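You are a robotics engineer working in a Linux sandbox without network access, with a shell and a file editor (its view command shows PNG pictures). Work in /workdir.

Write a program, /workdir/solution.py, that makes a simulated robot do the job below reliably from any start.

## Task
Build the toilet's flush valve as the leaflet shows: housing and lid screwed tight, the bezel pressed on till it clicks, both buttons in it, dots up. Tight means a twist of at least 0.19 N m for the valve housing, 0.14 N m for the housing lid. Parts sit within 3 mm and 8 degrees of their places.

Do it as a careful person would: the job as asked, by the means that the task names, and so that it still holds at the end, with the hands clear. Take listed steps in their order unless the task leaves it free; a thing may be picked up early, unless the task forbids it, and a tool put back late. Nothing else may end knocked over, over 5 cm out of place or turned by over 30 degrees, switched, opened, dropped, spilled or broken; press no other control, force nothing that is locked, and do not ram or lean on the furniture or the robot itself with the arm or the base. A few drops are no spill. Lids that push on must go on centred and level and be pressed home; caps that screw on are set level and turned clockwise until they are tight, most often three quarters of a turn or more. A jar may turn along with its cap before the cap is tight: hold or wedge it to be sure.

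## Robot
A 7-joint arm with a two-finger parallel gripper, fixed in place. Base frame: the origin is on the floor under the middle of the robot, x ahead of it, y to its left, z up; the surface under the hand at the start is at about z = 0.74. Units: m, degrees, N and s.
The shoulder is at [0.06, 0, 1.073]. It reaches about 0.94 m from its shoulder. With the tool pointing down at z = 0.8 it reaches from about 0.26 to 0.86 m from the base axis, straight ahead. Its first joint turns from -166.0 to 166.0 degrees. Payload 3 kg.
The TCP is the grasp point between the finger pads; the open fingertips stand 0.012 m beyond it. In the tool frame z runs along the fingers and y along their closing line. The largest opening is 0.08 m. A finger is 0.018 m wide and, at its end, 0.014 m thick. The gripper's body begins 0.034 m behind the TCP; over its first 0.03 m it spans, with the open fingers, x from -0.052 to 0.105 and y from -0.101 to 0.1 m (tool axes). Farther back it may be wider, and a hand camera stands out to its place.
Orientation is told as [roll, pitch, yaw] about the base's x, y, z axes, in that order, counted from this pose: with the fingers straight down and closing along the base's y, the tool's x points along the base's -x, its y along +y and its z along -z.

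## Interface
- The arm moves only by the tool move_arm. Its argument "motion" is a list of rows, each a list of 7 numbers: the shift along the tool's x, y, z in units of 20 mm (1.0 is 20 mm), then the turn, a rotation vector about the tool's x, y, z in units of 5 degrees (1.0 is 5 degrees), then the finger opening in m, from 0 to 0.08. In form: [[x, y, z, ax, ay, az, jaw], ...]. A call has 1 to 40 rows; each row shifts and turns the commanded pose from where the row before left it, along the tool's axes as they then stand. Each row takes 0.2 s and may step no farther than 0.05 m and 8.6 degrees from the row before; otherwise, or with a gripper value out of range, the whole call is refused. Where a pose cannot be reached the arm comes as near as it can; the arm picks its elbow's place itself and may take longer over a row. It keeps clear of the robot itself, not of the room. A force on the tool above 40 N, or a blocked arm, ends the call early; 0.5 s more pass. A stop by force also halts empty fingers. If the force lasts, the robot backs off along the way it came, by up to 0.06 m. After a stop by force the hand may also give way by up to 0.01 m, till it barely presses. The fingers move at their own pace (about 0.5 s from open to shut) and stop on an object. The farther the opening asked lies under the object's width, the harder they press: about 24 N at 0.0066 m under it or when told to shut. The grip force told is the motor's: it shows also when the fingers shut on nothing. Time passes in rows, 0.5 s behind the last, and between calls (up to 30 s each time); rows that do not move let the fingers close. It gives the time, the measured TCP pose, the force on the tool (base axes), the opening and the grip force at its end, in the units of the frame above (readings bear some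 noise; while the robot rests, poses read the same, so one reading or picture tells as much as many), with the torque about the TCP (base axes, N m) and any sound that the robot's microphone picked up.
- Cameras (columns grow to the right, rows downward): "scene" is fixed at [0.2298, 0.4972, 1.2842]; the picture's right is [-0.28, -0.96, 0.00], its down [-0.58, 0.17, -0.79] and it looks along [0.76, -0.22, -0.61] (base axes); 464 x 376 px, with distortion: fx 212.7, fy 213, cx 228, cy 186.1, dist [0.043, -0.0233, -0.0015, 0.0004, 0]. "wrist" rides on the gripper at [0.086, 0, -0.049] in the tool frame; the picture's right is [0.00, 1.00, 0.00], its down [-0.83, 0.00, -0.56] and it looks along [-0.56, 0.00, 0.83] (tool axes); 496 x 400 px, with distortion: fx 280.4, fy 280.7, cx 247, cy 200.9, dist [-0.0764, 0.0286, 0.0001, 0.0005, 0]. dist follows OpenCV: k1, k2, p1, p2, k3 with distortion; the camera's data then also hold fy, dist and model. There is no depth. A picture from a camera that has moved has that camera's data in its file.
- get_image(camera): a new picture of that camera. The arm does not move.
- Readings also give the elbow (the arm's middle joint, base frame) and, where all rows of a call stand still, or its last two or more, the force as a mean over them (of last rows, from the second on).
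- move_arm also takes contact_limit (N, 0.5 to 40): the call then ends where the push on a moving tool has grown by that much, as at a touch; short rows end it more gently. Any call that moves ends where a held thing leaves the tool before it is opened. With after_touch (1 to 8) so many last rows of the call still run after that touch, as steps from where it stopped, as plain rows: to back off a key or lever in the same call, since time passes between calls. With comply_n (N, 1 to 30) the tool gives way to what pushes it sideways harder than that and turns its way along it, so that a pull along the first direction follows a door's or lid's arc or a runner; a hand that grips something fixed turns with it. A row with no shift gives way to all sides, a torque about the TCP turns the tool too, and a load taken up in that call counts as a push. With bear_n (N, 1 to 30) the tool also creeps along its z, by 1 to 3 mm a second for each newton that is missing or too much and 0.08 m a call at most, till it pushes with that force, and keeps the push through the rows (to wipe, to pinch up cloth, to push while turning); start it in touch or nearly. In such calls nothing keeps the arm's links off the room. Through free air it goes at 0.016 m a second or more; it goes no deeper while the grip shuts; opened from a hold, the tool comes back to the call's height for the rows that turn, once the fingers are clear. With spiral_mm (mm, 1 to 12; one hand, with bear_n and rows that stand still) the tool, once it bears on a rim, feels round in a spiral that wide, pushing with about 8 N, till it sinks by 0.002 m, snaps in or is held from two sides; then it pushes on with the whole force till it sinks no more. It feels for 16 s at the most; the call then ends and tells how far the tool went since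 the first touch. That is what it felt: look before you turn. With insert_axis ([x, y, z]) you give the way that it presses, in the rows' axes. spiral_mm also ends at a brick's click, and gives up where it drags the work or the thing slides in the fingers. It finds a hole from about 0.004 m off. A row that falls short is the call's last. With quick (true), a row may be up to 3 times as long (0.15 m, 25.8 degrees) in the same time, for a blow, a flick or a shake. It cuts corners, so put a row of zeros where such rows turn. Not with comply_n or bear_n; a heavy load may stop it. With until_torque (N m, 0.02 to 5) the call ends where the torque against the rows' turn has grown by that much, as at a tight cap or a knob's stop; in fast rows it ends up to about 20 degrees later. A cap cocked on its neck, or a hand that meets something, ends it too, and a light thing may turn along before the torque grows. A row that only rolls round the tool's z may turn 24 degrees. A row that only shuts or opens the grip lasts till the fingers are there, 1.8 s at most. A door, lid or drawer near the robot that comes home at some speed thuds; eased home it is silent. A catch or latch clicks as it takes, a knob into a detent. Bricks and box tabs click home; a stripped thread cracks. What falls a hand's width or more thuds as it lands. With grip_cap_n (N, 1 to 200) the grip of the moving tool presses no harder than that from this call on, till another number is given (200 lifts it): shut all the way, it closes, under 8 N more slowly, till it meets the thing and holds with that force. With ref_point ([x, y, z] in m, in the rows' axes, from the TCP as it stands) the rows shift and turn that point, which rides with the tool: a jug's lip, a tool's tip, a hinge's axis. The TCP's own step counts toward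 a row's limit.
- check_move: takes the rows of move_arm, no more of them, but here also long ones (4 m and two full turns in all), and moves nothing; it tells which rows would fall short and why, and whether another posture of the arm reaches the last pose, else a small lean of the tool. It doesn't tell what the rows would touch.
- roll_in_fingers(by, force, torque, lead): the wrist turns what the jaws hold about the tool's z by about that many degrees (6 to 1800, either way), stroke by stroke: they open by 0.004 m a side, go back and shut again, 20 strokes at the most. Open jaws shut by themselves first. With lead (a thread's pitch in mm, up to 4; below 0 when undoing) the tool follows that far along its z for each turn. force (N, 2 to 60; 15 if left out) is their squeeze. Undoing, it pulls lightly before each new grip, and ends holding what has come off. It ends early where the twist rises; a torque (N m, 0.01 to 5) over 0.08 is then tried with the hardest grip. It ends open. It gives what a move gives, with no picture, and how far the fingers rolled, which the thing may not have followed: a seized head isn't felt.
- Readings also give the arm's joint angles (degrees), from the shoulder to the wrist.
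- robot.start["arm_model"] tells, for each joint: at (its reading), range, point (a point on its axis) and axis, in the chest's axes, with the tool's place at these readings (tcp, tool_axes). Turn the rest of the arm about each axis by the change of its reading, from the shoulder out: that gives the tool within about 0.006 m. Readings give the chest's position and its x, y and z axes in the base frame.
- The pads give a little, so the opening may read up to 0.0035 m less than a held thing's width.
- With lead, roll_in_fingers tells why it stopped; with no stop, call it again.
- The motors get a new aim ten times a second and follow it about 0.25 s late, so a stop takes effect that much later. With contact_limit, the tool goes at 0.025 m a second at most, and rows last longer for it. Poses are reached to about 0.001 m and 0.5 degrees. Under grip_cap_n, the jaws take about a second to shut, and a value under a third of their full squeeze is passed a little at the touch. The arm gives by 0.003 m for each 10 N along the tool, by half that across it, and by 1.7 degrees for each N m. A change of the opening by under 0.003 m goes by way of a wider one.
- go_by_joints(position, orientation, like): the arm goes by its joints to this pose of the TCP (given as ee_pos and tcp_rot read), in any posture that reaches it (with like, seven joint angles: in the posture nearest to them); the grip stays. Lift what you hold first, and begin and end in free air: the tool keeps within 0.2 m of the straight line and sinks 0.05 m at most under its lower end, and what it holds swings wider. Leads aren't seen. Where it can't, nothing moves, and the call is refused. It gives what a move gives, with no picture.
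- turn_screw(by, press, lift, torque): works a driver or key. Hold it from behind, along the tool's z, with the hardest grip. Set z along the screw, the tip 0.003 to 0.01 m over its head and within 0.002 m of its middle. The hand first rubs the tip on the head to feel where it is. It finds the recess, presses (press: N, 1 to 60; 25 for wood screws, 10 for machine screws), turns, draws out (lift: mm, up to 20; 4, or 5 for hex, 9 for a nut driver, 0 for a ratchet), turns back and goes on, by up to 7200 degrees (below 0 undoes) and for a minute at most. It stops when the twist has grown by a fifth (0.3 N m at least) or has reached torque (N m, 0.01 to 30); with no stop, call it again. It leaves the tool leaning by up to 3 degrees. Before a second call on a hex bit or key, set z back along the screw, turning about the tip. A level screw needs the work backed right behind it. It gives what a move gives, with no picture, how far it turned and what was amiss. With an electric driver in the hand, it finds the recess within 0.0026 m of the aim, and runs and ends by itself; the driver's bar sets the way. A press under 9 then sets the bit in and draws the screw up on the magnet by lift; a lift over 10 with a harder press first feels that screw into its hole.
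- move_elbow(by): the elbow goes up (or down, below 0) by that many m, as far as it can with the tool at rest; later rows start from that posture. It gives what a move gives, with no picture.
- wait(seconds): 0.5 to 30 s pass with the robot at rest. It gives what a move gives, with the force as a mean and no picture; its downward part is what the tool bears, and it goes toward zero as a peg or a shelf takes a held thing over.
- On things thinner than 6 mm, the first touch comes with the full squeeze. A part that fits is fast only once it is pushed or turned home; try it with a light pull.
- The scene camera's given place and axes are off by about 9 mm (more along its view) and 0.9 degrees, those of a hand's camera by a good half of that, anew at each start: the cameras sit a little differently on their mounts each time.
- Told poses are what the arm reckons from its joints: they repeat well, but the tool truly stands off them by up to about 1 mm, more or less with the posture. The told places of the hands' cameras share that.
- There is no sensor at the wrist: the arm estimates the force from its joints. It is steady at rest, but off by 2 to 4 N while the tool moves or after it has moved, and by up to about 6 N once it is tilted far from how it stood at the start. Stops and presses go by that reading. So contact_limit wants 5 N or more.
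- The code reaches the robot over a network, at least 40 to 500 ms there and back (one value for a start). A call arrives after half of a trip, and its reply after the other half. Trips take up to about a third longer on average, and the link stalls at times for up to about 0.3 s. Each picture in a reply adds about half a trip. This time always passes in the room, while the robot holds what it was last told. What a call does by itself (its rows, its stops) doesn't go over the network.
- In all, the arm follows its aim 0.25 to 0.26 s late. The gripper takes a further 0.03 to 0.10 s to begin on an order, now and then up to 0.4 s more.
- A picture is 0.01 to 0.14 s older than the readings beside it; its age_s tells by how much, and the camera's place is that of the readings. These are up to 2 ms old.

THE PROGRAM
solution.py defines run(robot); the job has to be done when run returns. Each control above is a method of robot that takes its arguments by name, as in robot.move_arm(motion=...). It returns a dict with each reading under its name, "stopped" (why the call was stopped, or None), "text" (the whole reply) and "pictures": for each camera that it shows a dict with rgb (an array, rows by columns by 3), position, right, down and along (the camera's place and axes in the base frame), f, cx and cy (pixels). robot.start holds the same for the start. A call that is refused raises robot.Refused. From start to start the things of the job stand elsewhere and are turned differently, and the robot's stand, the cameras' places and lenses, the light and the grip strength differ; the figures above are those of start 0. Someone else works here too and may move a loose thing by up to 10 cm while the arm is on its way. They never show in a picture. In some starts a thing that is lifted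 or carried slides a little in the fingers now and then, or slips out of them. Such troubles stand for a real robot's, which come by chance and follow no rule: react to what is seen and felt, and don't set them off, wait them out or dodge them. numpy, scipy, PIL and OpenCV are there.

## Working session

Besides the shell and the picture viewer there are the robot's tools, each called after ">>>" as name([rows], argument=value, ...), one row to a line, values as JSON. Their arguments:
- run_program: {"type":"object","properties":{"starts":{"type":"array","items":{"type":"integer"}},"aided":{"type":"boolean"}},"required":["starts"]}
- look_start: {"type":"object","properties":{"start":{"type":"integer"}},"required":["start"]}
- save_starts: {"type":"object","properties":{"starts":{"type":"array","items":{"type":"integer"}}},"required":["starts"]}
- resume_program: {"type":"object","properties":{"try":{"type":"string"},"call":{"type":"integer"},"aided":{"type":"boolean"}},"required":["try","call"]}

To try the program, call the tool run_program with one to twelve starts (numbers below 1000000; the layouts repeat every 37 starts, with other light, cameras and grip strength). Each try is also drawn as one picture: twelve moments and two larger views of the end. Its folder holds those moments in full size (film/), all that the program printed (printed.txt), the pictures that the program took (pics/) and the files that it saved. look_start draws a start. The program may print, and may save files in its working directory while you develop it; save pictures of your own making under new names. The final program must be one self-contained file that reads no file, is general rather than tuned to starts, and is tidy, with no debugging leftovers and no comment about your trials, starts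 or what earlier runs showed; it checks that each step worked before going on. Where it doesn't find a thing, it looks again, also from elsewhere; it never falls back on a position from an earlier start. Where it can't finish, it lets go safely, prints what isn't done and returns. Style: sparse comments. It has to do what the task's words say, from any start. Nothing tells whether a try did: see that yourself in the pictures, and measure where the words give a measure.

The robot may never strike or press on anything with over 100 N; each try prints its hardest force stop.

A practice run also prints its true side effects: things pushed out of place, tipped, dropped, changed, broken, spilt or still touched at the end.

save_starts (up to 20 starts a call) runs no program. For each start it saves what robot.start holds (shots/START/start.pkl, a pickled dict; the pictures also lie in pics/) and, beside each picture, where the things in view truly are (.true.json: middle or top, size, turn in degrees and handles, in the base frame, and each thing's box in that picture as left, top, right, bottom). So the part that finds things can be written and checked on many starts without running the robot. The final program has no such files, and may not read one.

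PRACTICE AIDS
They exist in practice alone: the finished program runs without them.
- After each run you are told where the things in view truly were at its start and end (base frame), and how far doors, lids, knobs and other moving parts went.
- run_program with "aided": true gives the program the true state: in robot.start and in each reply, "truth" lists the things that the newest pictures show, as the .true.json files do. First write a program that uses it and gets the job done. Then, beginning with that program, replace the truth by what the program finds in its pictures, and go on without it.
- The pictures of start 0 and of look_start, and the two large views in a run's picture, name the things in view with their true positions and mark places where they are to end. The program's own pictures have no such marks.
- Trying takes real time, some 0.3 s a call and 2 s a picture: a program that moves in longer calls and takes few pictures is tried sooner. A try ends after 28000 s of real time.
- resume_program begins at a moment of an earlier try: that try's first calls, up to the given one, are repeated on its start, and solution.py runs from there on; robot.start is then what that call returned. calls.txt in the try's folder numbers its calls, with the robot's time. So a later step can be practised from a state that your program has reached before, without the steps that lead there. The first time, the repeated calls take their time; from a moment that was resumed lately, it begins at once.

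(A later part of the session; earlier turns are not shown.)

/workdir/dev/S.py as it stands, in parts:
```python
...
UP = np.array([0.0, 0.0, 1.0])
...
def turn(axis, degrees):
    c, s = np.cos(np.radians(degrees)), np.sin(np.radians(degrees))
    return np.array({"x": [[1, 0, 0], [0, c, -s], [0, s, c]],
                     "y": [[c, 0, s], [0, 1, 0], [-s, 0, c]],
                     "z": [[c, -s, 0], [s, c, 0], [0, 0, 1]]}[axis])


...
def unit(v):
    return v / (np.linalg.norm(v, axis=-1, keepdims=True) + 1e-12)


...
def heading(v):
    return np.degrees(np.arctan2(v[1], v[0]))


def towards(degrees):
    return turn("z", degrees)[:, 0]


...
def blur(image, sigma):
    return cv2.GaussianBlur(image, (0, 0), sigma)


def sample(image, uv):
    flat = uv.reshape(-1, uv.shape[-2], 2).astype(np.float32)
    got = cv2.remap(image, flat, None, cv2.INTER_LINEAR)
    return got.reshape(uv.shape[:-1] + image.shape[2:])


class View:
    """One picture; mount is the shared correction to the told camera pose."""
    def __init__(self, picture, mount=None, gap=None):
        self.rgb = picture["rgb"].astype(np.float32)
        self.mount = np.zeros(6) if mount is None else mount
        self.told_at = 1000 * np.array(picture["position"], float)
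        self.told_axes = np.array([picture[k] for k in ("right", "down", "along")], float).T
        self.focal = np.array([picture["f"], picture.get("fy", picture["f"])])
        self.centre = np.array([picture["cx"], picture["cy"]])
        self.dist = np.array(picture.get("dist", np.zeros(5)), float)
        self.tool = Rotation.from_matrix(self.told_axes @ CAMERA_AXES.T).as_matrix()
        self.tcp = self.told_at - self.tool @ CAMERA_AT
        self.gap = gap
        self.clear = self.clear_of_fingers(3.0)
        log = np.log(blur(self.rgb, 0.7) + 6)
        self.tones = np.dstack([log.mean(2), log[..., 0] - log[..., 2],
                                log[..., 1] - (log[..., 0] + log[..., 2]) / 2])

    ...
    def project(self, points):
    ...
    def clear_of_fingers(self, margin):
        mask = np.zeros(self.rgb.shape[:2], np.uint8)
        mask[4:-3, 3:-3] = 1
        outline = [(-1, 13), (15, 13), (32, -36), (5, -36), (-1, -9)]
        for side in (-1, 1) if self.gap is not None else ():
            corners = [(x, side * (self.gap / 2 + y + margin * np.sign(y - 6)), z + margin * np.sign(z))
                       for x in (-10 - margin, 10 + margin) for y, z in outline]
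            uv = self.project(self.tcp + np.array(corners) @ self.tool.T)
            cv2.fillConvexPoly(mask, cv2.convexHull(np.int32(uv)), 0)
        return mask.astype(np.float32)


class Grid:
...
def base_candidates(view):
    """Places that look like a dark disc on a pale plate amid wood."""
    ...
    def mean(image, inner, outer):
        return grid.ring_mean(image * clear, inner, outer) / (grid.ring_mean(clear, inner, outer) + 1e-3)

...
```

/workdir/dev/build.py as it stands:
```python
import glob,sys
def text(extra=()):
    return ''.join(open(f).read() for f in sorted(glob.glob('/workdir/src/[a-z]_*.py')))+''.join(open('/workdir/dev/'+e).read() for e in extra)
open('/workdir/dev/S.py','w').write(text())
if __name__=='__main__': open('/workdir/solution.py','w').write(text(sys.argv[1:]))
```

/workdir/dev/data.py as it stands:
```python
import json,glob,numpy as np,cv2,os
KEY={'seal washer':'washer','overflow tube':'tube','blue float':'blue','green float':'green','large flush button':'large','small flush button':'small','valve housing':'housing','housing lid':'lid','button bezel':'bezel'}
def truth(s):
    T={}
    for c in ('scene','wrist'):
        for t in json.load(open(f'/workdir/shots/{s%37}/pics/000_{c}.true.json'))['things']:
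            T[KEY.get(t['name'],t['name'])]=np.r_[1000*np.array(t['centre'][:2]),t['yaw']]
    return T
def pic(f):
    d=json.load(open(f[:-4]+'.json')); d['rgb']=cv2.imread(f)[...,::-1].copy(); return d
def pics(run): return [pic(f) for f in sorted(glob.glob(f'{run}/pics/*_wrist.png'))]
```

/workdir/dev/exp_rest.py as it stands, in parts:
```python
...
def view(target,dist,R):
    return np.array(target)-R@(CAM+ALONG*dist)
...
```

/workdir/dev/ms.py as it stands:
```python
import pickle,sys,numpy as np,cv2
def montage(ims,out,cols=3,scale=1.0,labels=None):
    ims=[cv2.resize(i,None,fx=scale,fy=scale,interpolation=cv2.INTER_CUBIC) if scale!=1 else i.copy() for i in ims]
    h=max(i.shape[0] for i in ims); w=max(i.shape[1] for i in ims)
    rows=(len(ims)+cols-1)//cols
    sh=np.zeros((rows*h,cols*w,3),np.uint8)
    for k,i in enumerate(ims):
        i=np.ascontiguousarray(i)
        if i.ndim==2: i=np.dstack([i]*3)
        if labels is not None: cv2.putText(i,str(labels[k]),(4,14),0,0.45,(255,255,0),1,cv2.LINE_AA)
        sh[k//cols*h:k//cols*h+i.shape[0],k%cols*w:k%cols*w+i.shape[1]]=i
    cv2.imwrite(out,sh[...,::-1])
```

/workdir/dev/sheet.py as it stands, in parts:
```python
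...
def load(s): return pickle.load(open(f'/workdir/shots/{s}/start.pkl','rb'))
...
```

View /workdir/view/a.png

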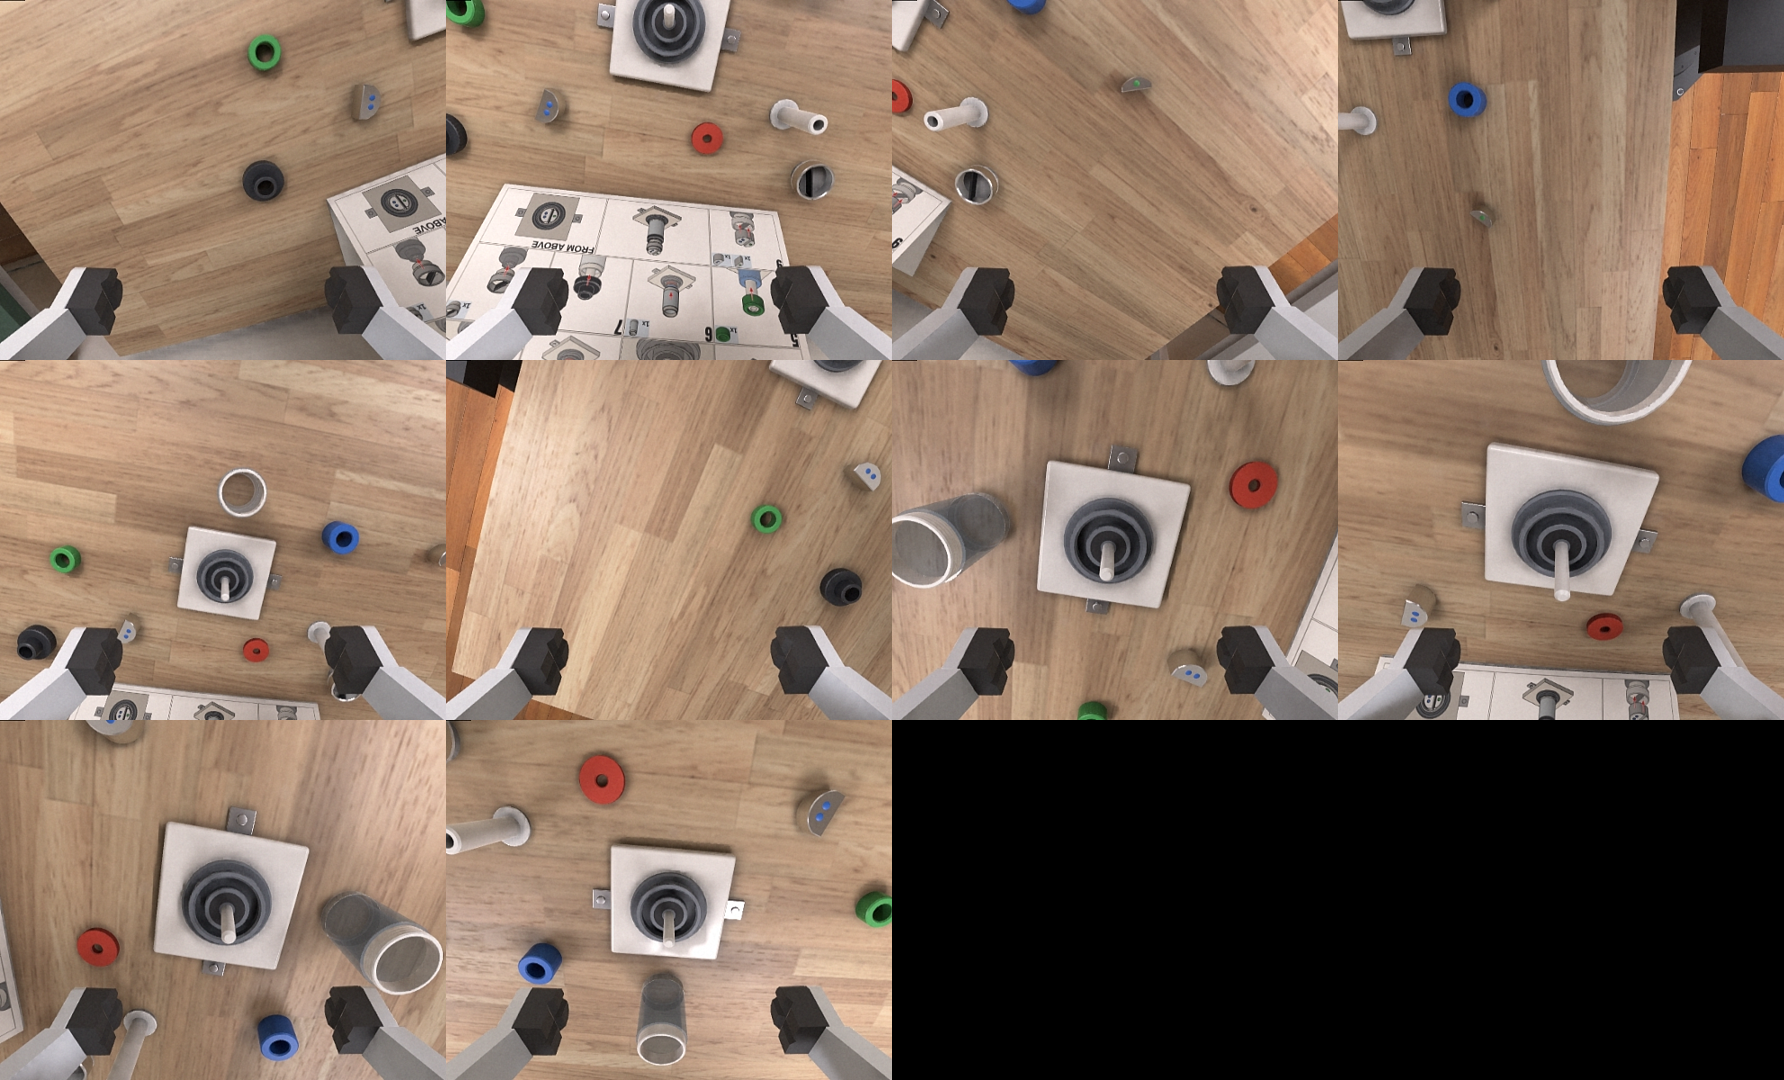

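```bash
cd /workdir/dev; python3 -c "
import pickle; from ms import *
ims=[pickle.load(open(f'../shots/{s}/start.pkl','rb'))['pictures']['scene']['rgb'][60:330,20:380] for s in range(37)]
montage(ims,'../view/a.png',cols=7,scale=0.72,labels=list(range(37)))
"
```

```text
(no output)
```

View /workdir/view/a.png

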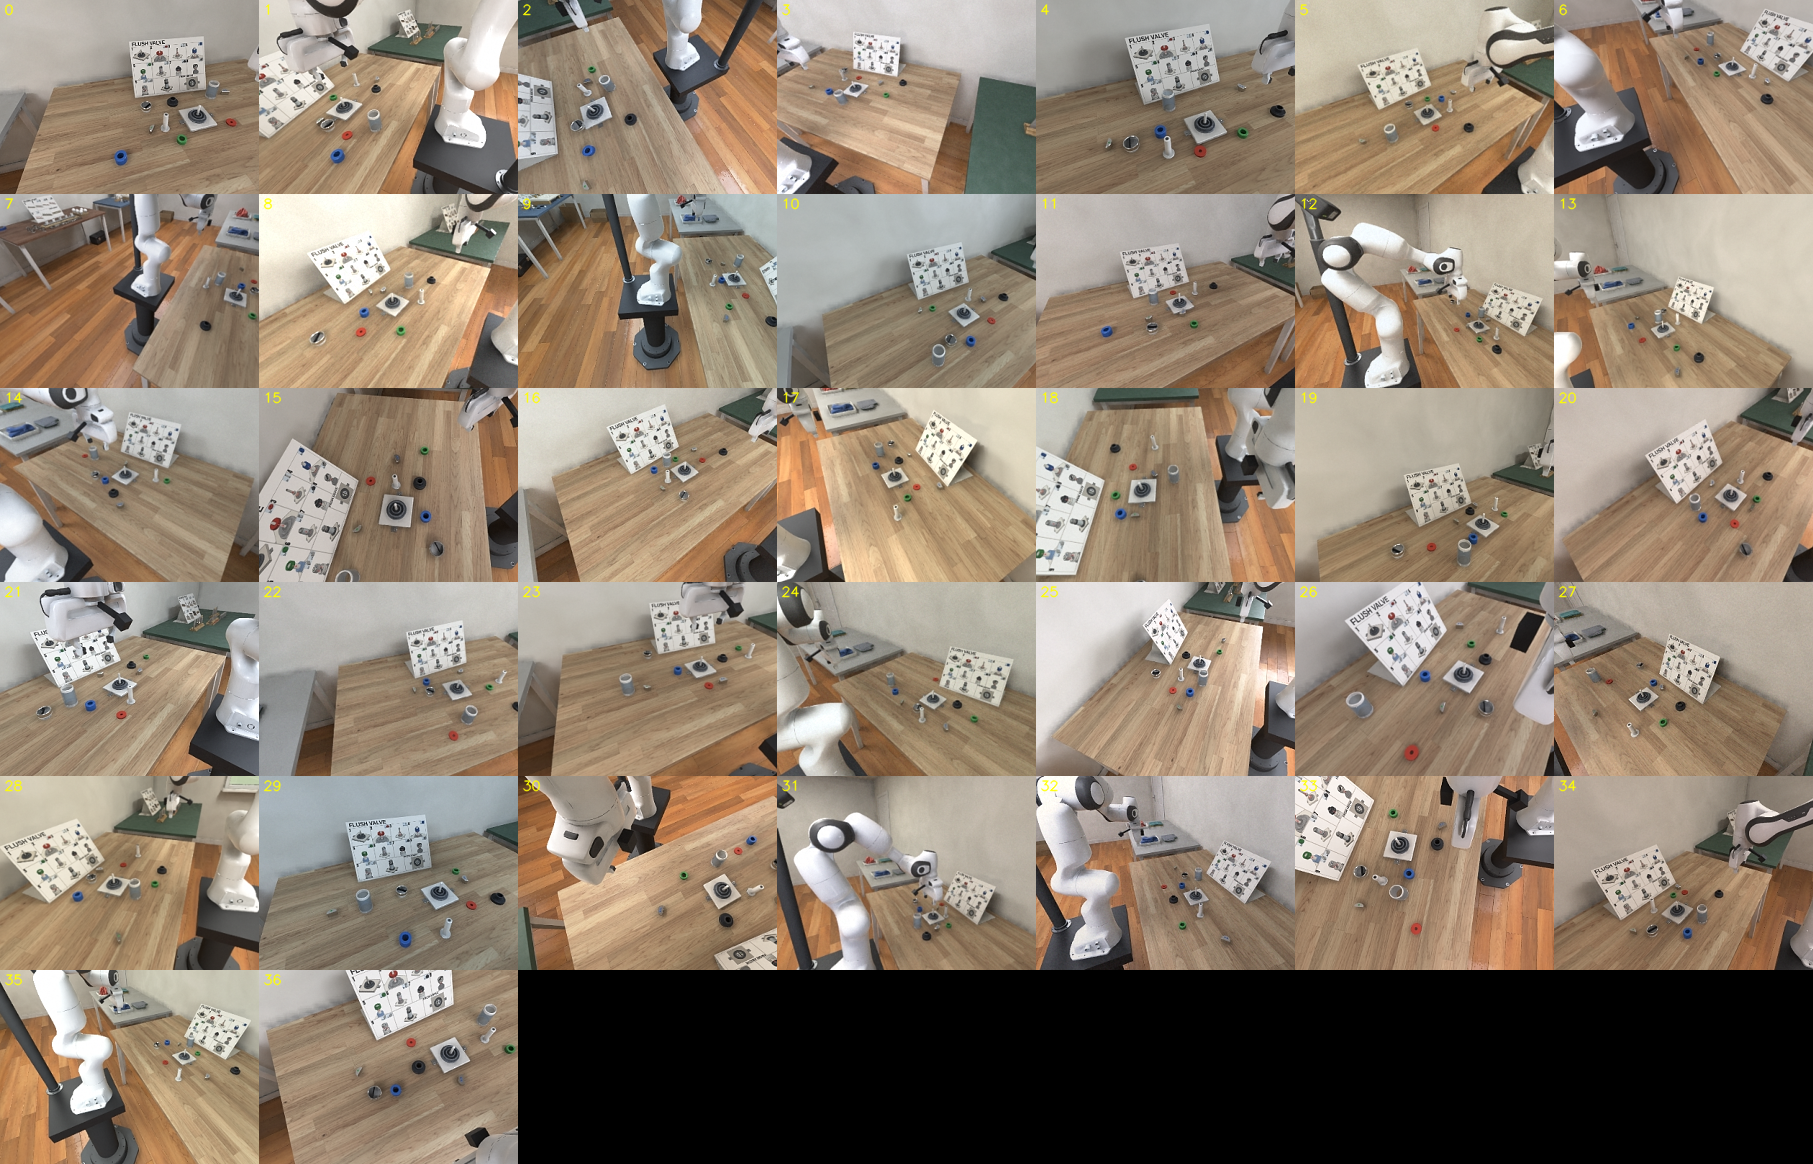

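```bash
cd /workdir; cat > src/d_shapes.py <<'E'


def part_axes(pose):
    return turn("z", pose[3]) @ turn("y", pose[4]) @ turn("z", pose[5])


def upright(place, spin=0.0):
    return np.r_[place, 0.0, 0.0, spin]


def circle(radius, count, middle=(0.0, 0.0)):
    angle = (np.arange(count) + 0.5) * 2 * np.pi / count
    return middle + radius * np.c_[np.cos(angle), np.sin(angle)]


def rectangle(x0, x1, y0, y1):
    return np.array([(x0, y0), (x1, y0), (x1, y1), (x0, y1)], float)


def outward(polygon):
    """Normals of a counter-clockwise polygon's sides."""
    return unit(np.roll(polygon, -1, 0) - polygon)[:, ::-1] * (1, -1)


def lifted(flat, z):
    return np.c_[flat, np.full(len(flat), z)]


class Turned:
    """A solid of revolution; the corners are (radius, height[, shows as a crease])."""

    def __init__(self, *corners):
        self.corners = np.array([corner[:2] for corner in corners], float)
        self.crease = [len(corner) > 2 for corner in corners]
        self.normals = outward(self.corners)
        self.mask = np.zeros((500, 250), np.uint8)
        cv2.fillPoly(self.mask, [np.int32(4 * self.corners) + (0, 4)], 1)
        self.mask = cv2.erode(self.mask, np.ones((3, 3)))

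    def inside(self, points):
        column = np.minimum(4 * np.hypot(points[..., 0], points[..., 1]) + 0.5, 249).astype(int)
        return self.mask[np.clip(4 * points[..., 2] + 4.5, 0, 499).astype(int), column] > 0

    def edges(self, eye):
        for k, (radius, z) in enumerate(self.corners):
            if radius == 0:
                continue
            ring = circle(1, int(16 + 2 * radius))
            points = lifted(radius * ring, z)
            sight = np.c_[ring @ eye[:2] - radius, np.full(len(ring), eye[2] - z)]
            before, after = self.normals[k - 1], self.normals[k]
            faces = (sight @ np.c_[before, after] > 0).sum(1)
            convex = before[0] * after[1] > before[1] * after[0]
            shown = (faces == 1) & convex | (faces == 2) & self.crease[k]
            yield points[shown], lifted(ring[:, ::-1] * (-1, 1), 0)[shown]
            top, span = self.corners[(k + 1) % len(self.corners), 1], np.hypot(*eye[:2])
            for side in (-1, 1) if after[0] > 0.999 and span > 1.3 * radius else ():
                graze = radius * towards(heading(eye) + side * np.degrees(np.arccos(radius / span)))
                heights = np.arange(z + 2, top - 1, 2.5)
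                yield graze + np.outer(heights, UP), np.tile(UP, (len(heights), 1))


class Prism:
    """An upright convex prism; of one without height only the outline counts."""

    def __init__(self, outline, bottom, top, spacing=1.5, foot=True):
        self.bottom, self.top, self.foot = bottom, top, foot
        self.outline, self.normals = outline, outward(outline)
        closed = np.r_[outline, outline[:1]]
        length = np.r_[0, np.cumsum(np.linalg.norm(np.diff(closed, axis=0), axis=1))]
        steps = np.arange(spacing / 2, length[-1], spacing)
        self.rim = np.c_[np.interp(steps, length, closed[:, 0]), np.interp(steps, length, closed[:, 1])]
        self.rim_normals = self.normals[np.searchsorted(length, steps) - 1]

    def inside(self, points):
        within = (points[..., 2] > self.bottom + 0.3) & (points[..., 2] < self.top - 0.3)
        limits = (self.outline * self.normals).sum(1) - 0.3
        within[within] = (points[within][:, :2] @ self.normals.T < limits).all(1)
        return within

    def edges(self, eye):
        for z in (self.top, self.bottom) if self.foot and self.top > self.bottom else (self.top,):
            yield lifted(self.rim, z), lifted(self.rim_normals[:, ::-1] * (-1, 1), 0)


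def sleeve(bore, radius, height, chamfer):
    return Turned((bore + chamfer, 0), (radius - chamfer, 0), (radius, chamfer), (radius, height - chamfer),
                  (radius - chamfer, height), (bore + chamfer, height), (bore, height - chamfer), (bore, chamfer))


def button(flat, half_width, dots):
    """A slice of the round button face, its origin midway between the dots."""
    side = np.sign(dots[0][0])
    arc = np.linspace(-1, 1, 17) * np.arcsin(half_width / 22)
    outline = side * np.r_[[(side * flat, -half_width)], 22 * np.c_[np.cos(arc), np.sin(arc)],
                           [(side * flat, half_width)]]
    middle = np.mean(dots, axis=0)
    return [Prism(outline - middle, 0, 26)] + [Prism(circle(3.7, 24, dot - middle), 26.4, 26.4) for dot in dots]


SHAPES = {
    "base": [Turned((0, 11), (42, 11), (42, 16), (40, 16), (40, 21, 1), (34, 21), (34, 29.5, 1), (28.5, 29.5, 1),
                    (28.5, 20), (20, 20), (20, 30, 1), (15.75, 30, 1), (15.75, 20), (5, 20), (5, 83), (3.5, 85), (0, 85))],
    "plate": [Prism(rectangle(-65, 65, -65, 65), 0, 11.5, 5, False)]
             + [Prism(rectangle(-12.5, 12.5, y, y + 24), 0, 2, 3, False) for y in (-85, 61)],
    "washer": [sleeve(5.5, 21.5, 8, 0.6)],
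    "tube": [Turned((5.5, 0), (20, 0), (20, 5), (10.5, 5), (10.5, 86.5), (9, 88), (6.5, 88), (5.5, 87))],
    "blue": [sleeve(11, 21.5, 30, 1.5)],
    "green": [sleeve(11, 19.5, 20, 1.5)],
    "housing": [Turned((22.5, 0), (26, 0), (26, 10), (28, 10), (28, 82), (26, 82), (26, 92, 1), (22.5, 92, 1))],
    "lid": [Turned((26, 0), (29.5, 0), (29.5, 15.5), (16, 15.5), (16, 34, 1), (11, 34, 1), (11, 12), (26, 12))],
    "bezel": [Turned((16, 0), (20, 0), (20, 16), (27, 17), (27, 34, 1), (23.25, 34, 1), (23.25, 20), (0, 20), (0, 16), (16, 16)),
              Prism(rectangle(-6.5, -3.5, -22.5, 22.5), 20, 32, foot=False)],
    "small": button(-6.9, 18.7, [(-15.0, 0.0)]),
    "large": button(-3.0, 21.3, [(10.2, -5.5), (10.2, 5.5)]),
}
E
cat > src/e_fit.py <<'E'


def behind_fingers(view, points):
    x, y, z = np.moveaxis((points - view.tcp) @ view.tool, -1, 0)
    out = np.abs(y) - view.gap / 2
    return (np.abs(x) < 11) & (z < 13.5) & (out > np.clip(-9 - z, 0, 30) / 4 - 0.5) & (out < 20 - z / 3)


def visible_edges(view, names, pose, others):
    """Edge points and tangents, in their own frame, that the view can see of the named shapes."""
    eye, axes = view.pose()[0], part_axes(pose)
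    pieces = [edge for name in names for solid in SHAPES[name] for edge in solid.edges((eye - pose[:3]) @ axes)]
    points, tangents = (np.concatenate(column) for column in zip(*pieces))
    placed = pose[:3] + points @ axes.T
    rays = placed[:, None] + unit(eye - placed)[:, None] * np.geomspace(1.2, 130, 44)[:, None]
    hidden = behind_fingers(view, rays).any(1) | (sample(view.frame, view.project(placed)[None])[0] < 1)
    for name, other in [(name, pose) for name in names] + list(others):
        local = (rays - other[:3]) @ part_axes(other)
        for solid in SHAPES[name]:
            hidden |= solid.inside(local).any(1)
    return points[~hidden], tangents[~hidden]


def edge_evidence(view, points, tangents, pose, reach):
    """How edge-like the picture is across each edge point, and how the pose moves that point."""
    def pixels(local, trial):
        return view.project(trial[:3] + local @ part_axes(trial).T)

    uv = pixels(points, pose)
    along = unit(pixels(points + 0.2 * tangents, pose) - uv)
    across = along[:, ::-1] * (1, -1)
    spots = uv[:, None] + np.arange(-reach, reach + 0.1, 0.5)[:, None] * across[:, None]
    colour = sum(sample(view.smooth, spots + shift * along[:, None]) for shift in (-1.2, 0, 1.2)) / 3
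    slope = np.linalg.norm(np.gradient(colour, 0.5, axis=1), axis=2)
    scale = 0.08 * (colour.mean((1, 2))[:, None] + 40)
    moves = np.array([((pixels(points, pose + 0.1 * step) - uv) * across).sum(1) / 0.1 for step in np.eye(6)]).T
    return slope / scale, moves


def nearest_peaks(slope, expected):
    """For each row the offset (pixels) and weight of the likeliest edge near the expected one."""
    middle, left, right = slope[:, 1:-1], slope[:, :-2], slope[:, 2:]
    offsets = (np.arange(middle.shape[1]) - (middle.shape[1] - 1) / 2) / 2
    offsets = offsets + np.clip((left - right) / (left + right - 2 * middle - 1e-6), -1, 1) / 4
    weight = middle ** 2 / (1 + middle ** 2) * (middle >= left) * (middle > right)
    best = (weight * np.exp(-((offsets - expected[:, None]) / 1.5) ** 2)).argmax(1)
    rows = np.arange(len(slope))
    return offsets[rows, best], weight[rows, best]


def fit(names, pose, views, slack, others=(), search=()):
    """Lays the shapes' edges on those in the pictures.

    slack is how far each of the pose's six numbers may be off, and search lists those
    to scan over that range first. Returns the pose and the share of edges matched.
    """
    first, pose, slack = np.array(pose, float), np.array(pose, float), np.array(slack, float) + 1e-4
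    for scan in [search] * bool(len(search)) + [()] * 3:
        edges = [(view, *visible_edges(view, names, pose, others)) for view in views]
        found = [edge_evidence(*edge, pose, 40 if len(scan) else 5) for edge in edges if len(edge[1]) > 15]
        if not found:
            return first, 0.0
        slope, moves = (np.concatenate(column) for column in zip(*found))
        if len(scan):
            pose += best_shift(slope, moves, slack, scan)
            continue
        change = np.zeros(6)
        for _ in range(4):
            offset, weight = nearest_peaks(slope, moves @ change)
            weight = weight / (1 + ((offset - moves @ change) / 0.7) ** 2) ** 2
            change = np.linalg.solve(moves.T * weight @ moves + np.diag(slack ** -2),
                                     moves.T * weight @ offset + (first - pose) / slack ** 2)
        pose += change
    return pose, float(weight.mean())


def best_shift(slope, moves, slack, scan):
    few = slice(None, None, len(slope) // 400 + 1)
    strength, moves = slope[few] / (1 + slope[few]), moves[few]
    strength = strength - cv2.blur(strength, (15, 1))
    counts = np.clip(slack * np.abs(moves).mean(0) * 1.5, 2, 24 if len(scan) < 3 else 10).astype(int)
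    lines = [np.linspace(-1, 1, 2 * counts[k] + 1) * slack[k] if k in scan else [0.0] for k in range(6)]
    shifts = np.stack(np.meshgrid(*lines), -1).reshape(-1, 6)
    columns = np.clip(2 * shifts @ moves.T + slope.shape[1] / 2, 0, slope.shape[1] - 1).astype(int)
    return shifts[strength[np.arange(len(strength)), columns].sum(1).argmax()]
E
python3 - <<'E'
import re
s=open('/workdir/src/b_view.py').read()
s=s.replace("""        self.clear = self.clear_of_fingers(3.0)
        log = np.log(blur(self.rgb, 0.7) + 6)
""","""        self.frame = np.zeros(self.rgb.shape[:2], np.float32)
        self.frame[4:-3, 3:-3] = 1
        self.clear = self.clear_of_fingers(3.0)
        self.smooth = blur(self.rgb, 0.6)
        log = np.log(self.smooth + 6)
""")
s=s.replace("""        mask = np.zeros(self.rgb.shape[:2], np.uint8)
        mask[4:-3, 3:-3] = 1
""","""        mask = self.frame.copy()
""").replace("return mask.astype(np.float32)","return mask")
open('/workdir/src/b_view.py','w').write(s)
E
cd dev; cat > vis.py <<'E'
import build
from S import *
from ms import montage
def crop(view,names,pose,others=(),size=300,rad=45,zc=15,draw=True):
    c=pose[:3]+part_axes(pose)@[0,0,zc]; uv=view.project(c); d=np.linalg.norm(c-view.pose()[0]); h=rad*view.focal[0]/d; k=size/2/h
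    M=np.array([[k,0,size/2-k*uv[0]],[0,k,size/2-k*uv[1]]])
    im=np.uint8(np.clip(cv2.warpAffine(view.rgb,M,(size,size),flags=cv2.INTER_CUBIC),0,255))
    if draw:
        p,t=visible_edges(view,names,pose,others)
        for q in view.project(pose[:3]+p@part_axes(pose).T):
            q=M@np.r_[q,1]; cv2.circle(im,(int(q[0]*16),int(q[1]*16)),14,(255,0,255),-1,cv2.LINE_AA,4)
    return im
E
python3 -c "
import pickle
L=pickle.load(open('../runs/005_start0/log.pkl','rb')); print([t for t,r in L]); print(L[0][1].keys())
L=pickle.load(open('../runs/006_start0/log.pkl','rb')); print([t for t,r in L]); print(L[0][1].keys())
from data import *; print(truth(0))"
```

```text
['base', 'base', 'base', 'base', 'base', 'base', 'base', 'base', 'base', 'base', 'base', 'base', 'base', 'base', 'seal washer', 'seal washer', 'seal washer', 'seal washer', 'overflow tube', 'overflow tube', 'overflow tube', 'overflow tube', 'blue float', 'blue float', 'blue float', 'blue float', 'green float', 'green float', 'green float', 'green float', 'large flush button', 'large flush button', 'large flush button', 'large flush button', 'small flush button', 'small flush button', 'small flush button', 'small flush button', 'valve housing', 'valve housing', 'valve housing', 'valve housing', 'housing lid', 'housing lid', 'housing lid', 'housing lid', 'button bezel', 'button bezel', 'button bezel', 'button bezel']
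dict_keys(['stopped', 'text', 'taken', 'truth', 'pictures', 'pose'])
['spin', 'spin', 'spin', 'spin', 'spin', 'spin', 'washer hover', 'washer open', 'washer shut', 'washer lifted', 'washer over', 'washer in', 'washer left', 'tube hover', 'tube open', 'tube shut', 'tube lifted', 'tube over', 'tube in', 'tube left', 'blue hover', 'blue open', 'blue shut', 'blue lifted', 'blue over', 'blue in', 'blue left', 'green hover', 'green open', 'green shut', 'green lifted', 'green over', 'green in', 'green left', 'housing hover', 'housing open', 'housing shut', 'housing lifted', 'housing over', 'housing in']
dict_keys(['stopped', 'text', 'taken', 'pictures', 'pose'])
{'washer': array([584.,  14.,   7.]), 'tube': array([ 637.,  313., -166.]), 'blue': array([ 546.,  519., -157.]), 'green': array([ 557.,  272., -138.]), 'large': array([777., -94., -15.]), 'small': array([ 639.,  376., -132.]), 'housing': array([778.,  -8., 154.]), 'lid': array([783., 217., 145.]), 'bezel': array([775., 363.,  35.])}
```

```bash
cd /workdir/dev; cat > f1.py <<'E'
from vis import *; from data import *
import pickle,time,sys
np.set_printoptions(suppress=True,linewidth=200)
L=pickle.load(open('../runs/005_start0/log.pkl','rb')); T=truth(0)
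m=np.load('mount0.npy'); mount=np.r_[1000*m[:3],np.degrees(m[3:6])]; table=739.75
G={}
for t,r in L: G.setdefault(KEY.get(t,t),[]).append(View(r['pictures']['wrist'],mount,80))
ims=[]
rng=np.random.default_rng(0)
for n,V in G.items():
    if n=='base':
        c=max(base_candidates(V[0]),key=lambda k:k[0])[1]; p0=upright(np.r_[c,table]); rad=60
    else: p0=upright(np.r_[T[n][:2]+rng.uniform(-4,4,2),table],T[n][2]); rad={'tube':65,'housing':70}.get(n,38)
    t=time.time(); sp=5*(n in('bezel','small','large'))
    p,q=fit([n],p0,V,(7,7,0,0,0,sp),search=(0,1))
    print(n,p.round(2),round(q,2),T.get(n),round(time.time()-t,2))
    print('   each',*[np.r_[(lambda a:np.r_[(a[0]-p)[[0,1,5]],a[1]])(fit([n],p,[v],(2,2,0,0,0,sp)))].round(2) for v in V[:6]])
    print('   z free',(fit([n],p,V,(2,2,2,0,0,sp))[0]-p).round(2))
    ims+=[crop(v,[n],p,rad=rad,zc=45 if n in('tube','housing','base') else 15) for v in V[:3]]
montage(ims,'../view/a.png',cols=6)
E
python3 f1.py
```

```text
base [648.96 149.92 739.75   0.    -0.     0.  ] 0.57 None 0.35
   each [-0.1   0.01  0.    0.59] [-0.11 -0.14  0.    0.56] [ 0.25 -0.16  0.    0.54] [-0.06  0.   -0.    0.61] [-0.02 -0.11  0.    0.62] [0.01 0.03 0.   0.62]
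   z free [ 0.05  0.   -0.33 -0.   -0.   -0.  ]
washer [582.62  14.12 739.75   0.    -0.     7.  ] 0.45 [584.  14.   7.] 0.04
   each [ 0.13 -0.06  0.    0.5 ] [-0.03  0.17  0.    0.54] [ 0.14 -0.06  0.    0.58] [-0.56 -0.15  0.    0.53]
   z free [-0.03  0.    0.12  0.   -0.    0.  ]
tube [ 635.98  313.25  739.75    0.     -0.   -166.  ] 0.57 [ 637.  313. -166.] 0.05
   each [ 0.07 -0.2   0.    0.59] [-0.17  0.1   0.    0.48] [0.01 0.03 0.   0.59] [-0.01  0.14  0.    0.75]
   z free [-0.    0.   -0.09  0.   -0.    0.  ]
blue [ 545.37  518.5   739.75    0.     -0.   -157.  ] 0.62 [ 546.  519. -157.] 0.04
   each [ 0.01 -0.24  0.    0.74] [-0.11  0.09 -0.    0.68] [ 0.13 -0.02  0.    0.73] [-0.11  0.25  0.    0.63]
   z free [-0.01 -0.    0.02  0.   -0.    0.  ]
green [ 556.05  271.58  739.75   -0.     -0.   -138.  ] 0.51 [ 557.  272. -138.] 0.04
   each [-0.27  0.06  0.    0.6 ] [-0.02 -0.12  0.    0.61] [ 0.32  0.17 -0.    0.63] [-0.08 -0.04  0.    0.48]
   z free [ 0.02  0.03 -0.14 -0.   -0.   -0.  ]
large [776.13 -93.94 739.75  -0.    -0.   -15.03] 0.34 [777. -94. -15.] 0.04
   each [-0.12  0.16  0.24  0.47] [ 0.36 -0.54  0.26  0.37] [ 0.39  0.16 -0.31  0.36] [-0.11 -0.    0.08  0.42]
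   z free [ 0.34 -0.09 -0.61  0.   -0.    0.01]
small [ 638.    375.5   739.75    0.      0.   -131.37] 0.32 [ 639.  376. -132.] 0.03
   each [-0.04 -0.38 -0.96  0.56] [-0.02 -0.14  0.95  0.3 ] [-0.15  0.78 -0.83  0.48] [ 0.02  0.39 -0.75  0.45]
   z free [ 0.26  0.34 -1.01 -0.   -0.   -0.58]
housing [777.61  -8.39 739.75   0.    -0.   154.  ] 0.34 [778.  -8. 154.] 0.07
   each [ 0.11 -0.05  0.    0.36] [0.12 0.04 0.   0.38] [-0.1   0.07  0.    0.35] [-0.24  0.13  0.    0.34]
   z free [ 0.02 -0.   -0.09  0.   -0.    0.  ]
lid [782.01 216.88 739.75   0.    -0.   145.  ] 0.41 [783. 217. 145.] 0.06
   each [-0.17 -0.09  0.    0.41] [ 0.09 -0.11  0.    0.36] [0.02 0.09 0.   0.39] [-0.21  0.12  0.    0.49]
   z free [ 0.17 -0.04 -1.15  0.   -0.    0.  ]
bezel [773.74 363.58 739.75  -0.     0.    34.75] 0.36 [775. 363.  35.] 0.07
   each [-0.06 -0.43  0.08  0.39] [-0.22  0.17 -0.05  0.34] [0.21 0.33 0.01 0.45] [0.13 0.14 0.12 0.45]
   z free [ 0.73 -0.28 -1.39  0.    0.    0.1 ]
```

View /workdir/view/a.png

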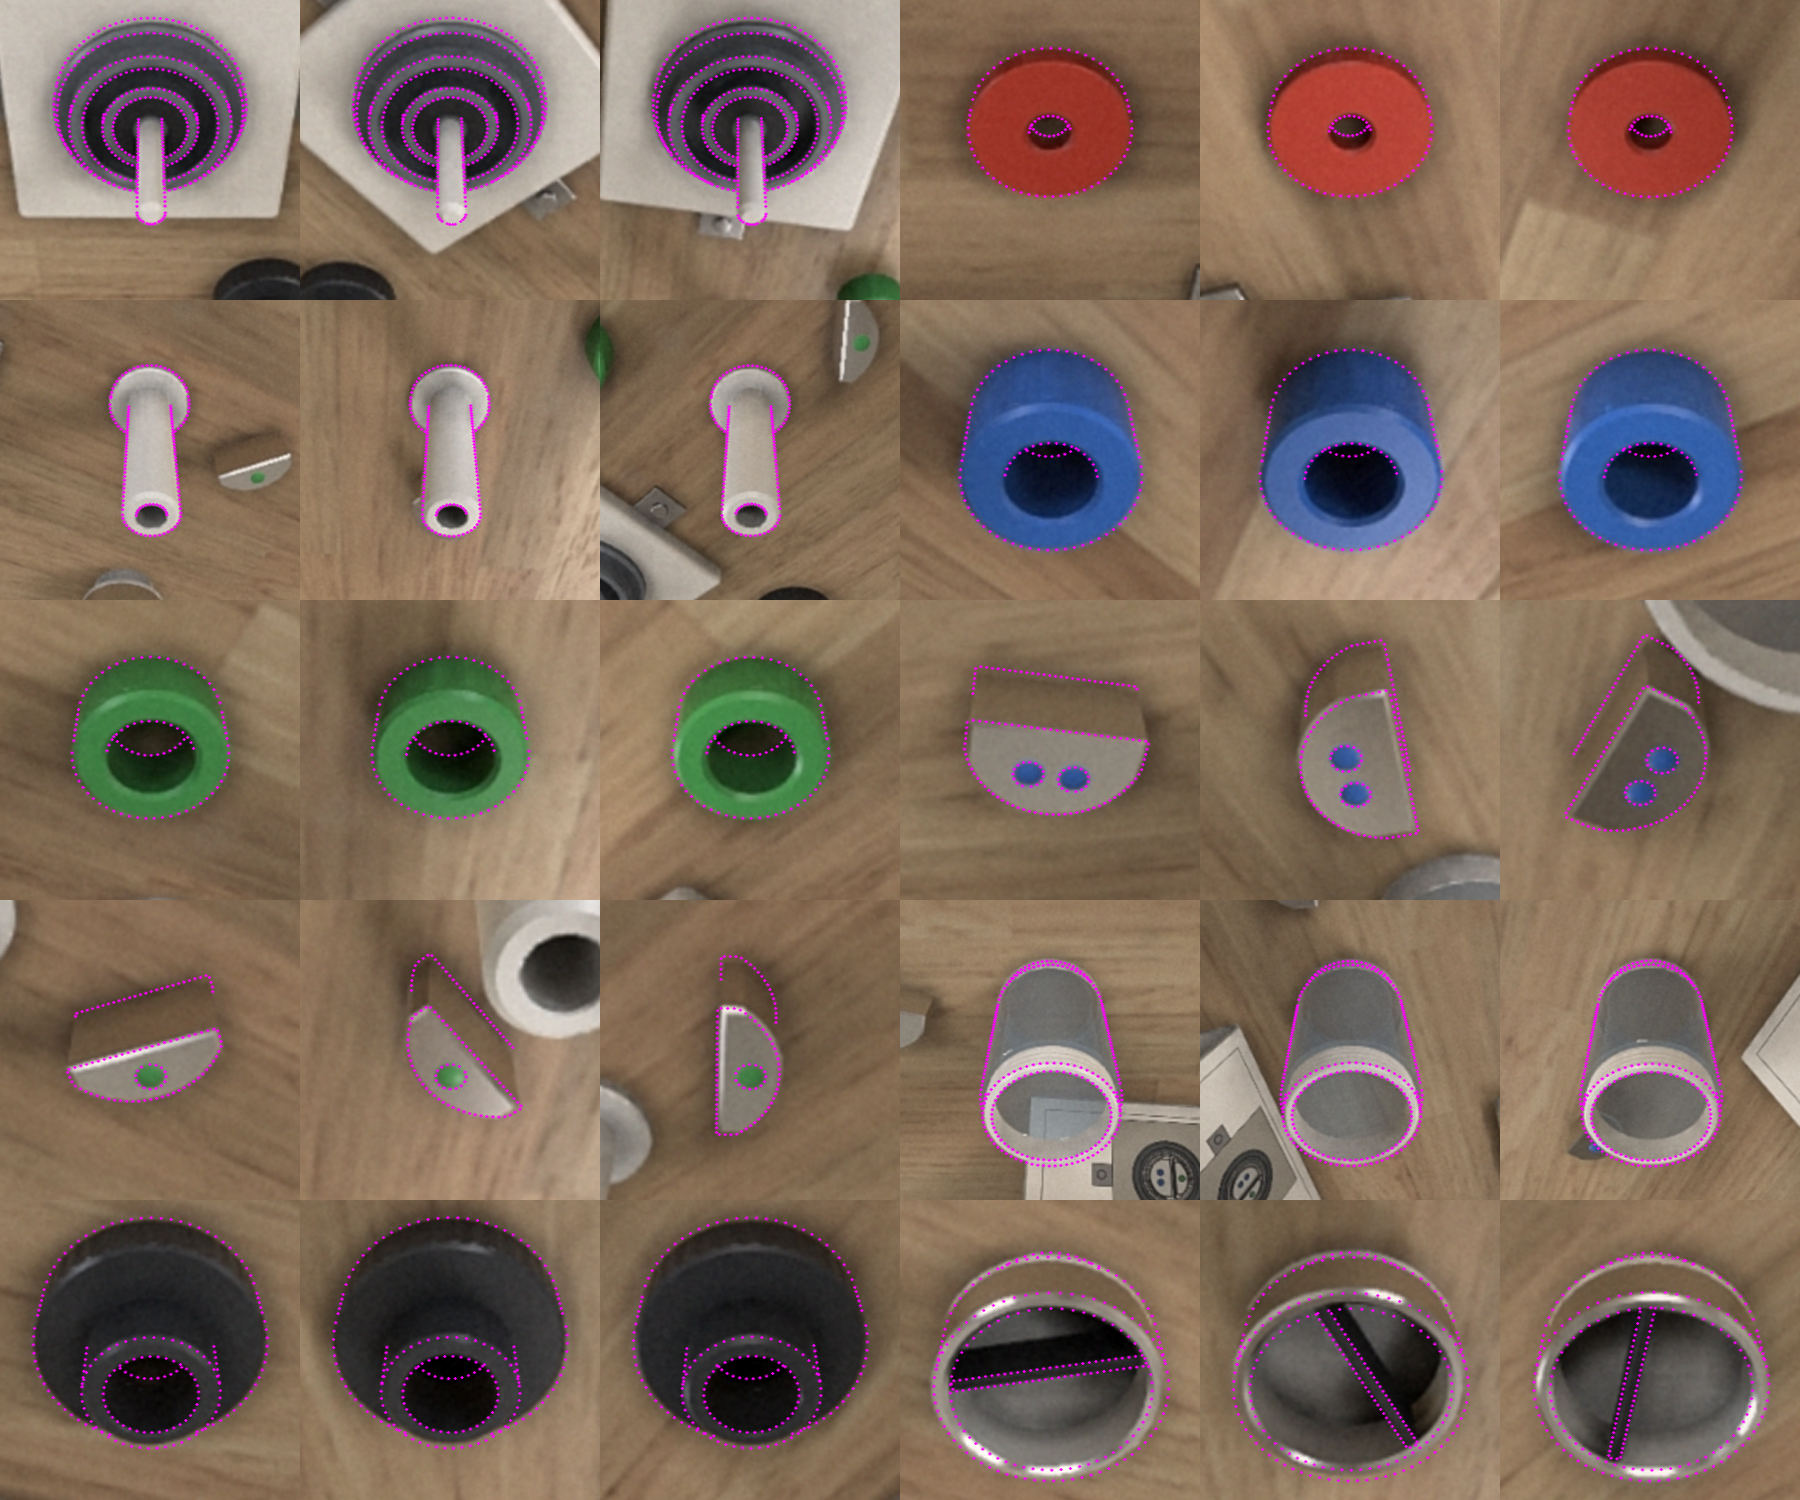

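```bash
cd /workdir/dev; cat > f2.py <<'E'
from vis import *; from data import *
import pickle,time,sys,S
np.set_printoptions(suppress=True,linewidth=200)
L=pickle.load(open('../runs/005_start0/log.pkl','rb')); T=truth(0)
m=np.load('mount0.npy'); mount=np.r_[1000*m[:3],np.degrees(m[3:6])]; table=739.75
G={}
for t,r in L: G.setdefault(KEY.get(t,t),[]).append(View(r['pictures']['wrist'],mount,80))
import matplotlib; matplotlib.use('Agg'); import matplotlib.pyplot as plt
fig,ax=plt.subplots(2,4,figsize=(18,10))
for k,(n,R,Z) in enumerate((('bezel',(15,31),(-2,38)),('lid',(8,33),(-2,38)),('base',(0,46),(5,35)),('housing',(19,31),(-2,96)))):
    V=G[n]; p0=upright(np.r_[T[n][:2]-(0.9,0),table],T[n][2]) if n!='base' else upright(np.r_[649,150,table])
    p=fit([n],p0,V,(1,1,0,0,0,2))[0]
    rs=np.arange(*R,0.2); zs=np.arange(*Z,0.25); M=np.zeros((2,len(zs),len(rs)))
    ring=circle(1,90)
    for v in V:
        g=np.stack([cv2.Sobel(v.smooth,-1,1,0)/8,cv2.Sobel(v.smooth,-1,0,1)/8],-1); br=blur(v.rgb.mean(2),3)+40
        pts=p[:3]+np.stack(np.broadcast_arrays(rs[None,:,None]*ring[:,0],rs[None,:,None]*ring[:,1],zs[:,None,None]),-1)
        uv=v.project(pts); al=unit(v.project(pts+0.1*lifted(ring[:,::-1]*(-1,1),0))-uv); ac=al[...,::-1]*(1,-1)
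        s=np.linalg.norm(sample(g[...,0].copy(),uv)*ac[...,:1]+sample(g[...,1].copy(),uv)*ac[...,1:],axis=-1)/sample(br,uv)/0.08
        s=s/(1+s); near=ring@unit(v.pose()[0][:2]-p[:2])
        M[0]+=s[...,near>-0.3].mean(-1); M[1]+=s[...,near<0.3].mean(-1)
    for h in (0,1):
        ax[h,k].imshow(M[h],origin='lower',extent=(*R,*Z),aspect='auto'); c=SHAPES[n][0].corners; ax[h,k].plot(*np.r_[c,c[:1]].T,'r.-',lw=.6); ax[h,k].set_xlim(R); ax[h,k].set_ylim(Z); ax[h,k].set_title(n+(' near',' far')[h])
plt.tight_layout(); plt.savefig('../view/a.png',dpi=90)
ims=[]
for n in ('bezel','small','large'):
    p=upright(np.r_[T[n][:2]-(0.9,0),table],T[n][2]); ims+=[crop(v,[n],p,size=400,rad=32,zc=22,draw=False) for v in G[n]]
montage(ims,'../view/b.png',cols=4)
E
python3 f2.py
```

```text
Traceback (most recent call last):
  File "/workdir/dev/f2.py", line 8, in <module>
    import matplotlib; matplotlib.use('Agg'); import matplotlib.pyplot as plt
    ^^^^^^^^^^^^^^^^^
ModuleNotFoundError: No module named 'matplotlib'
```

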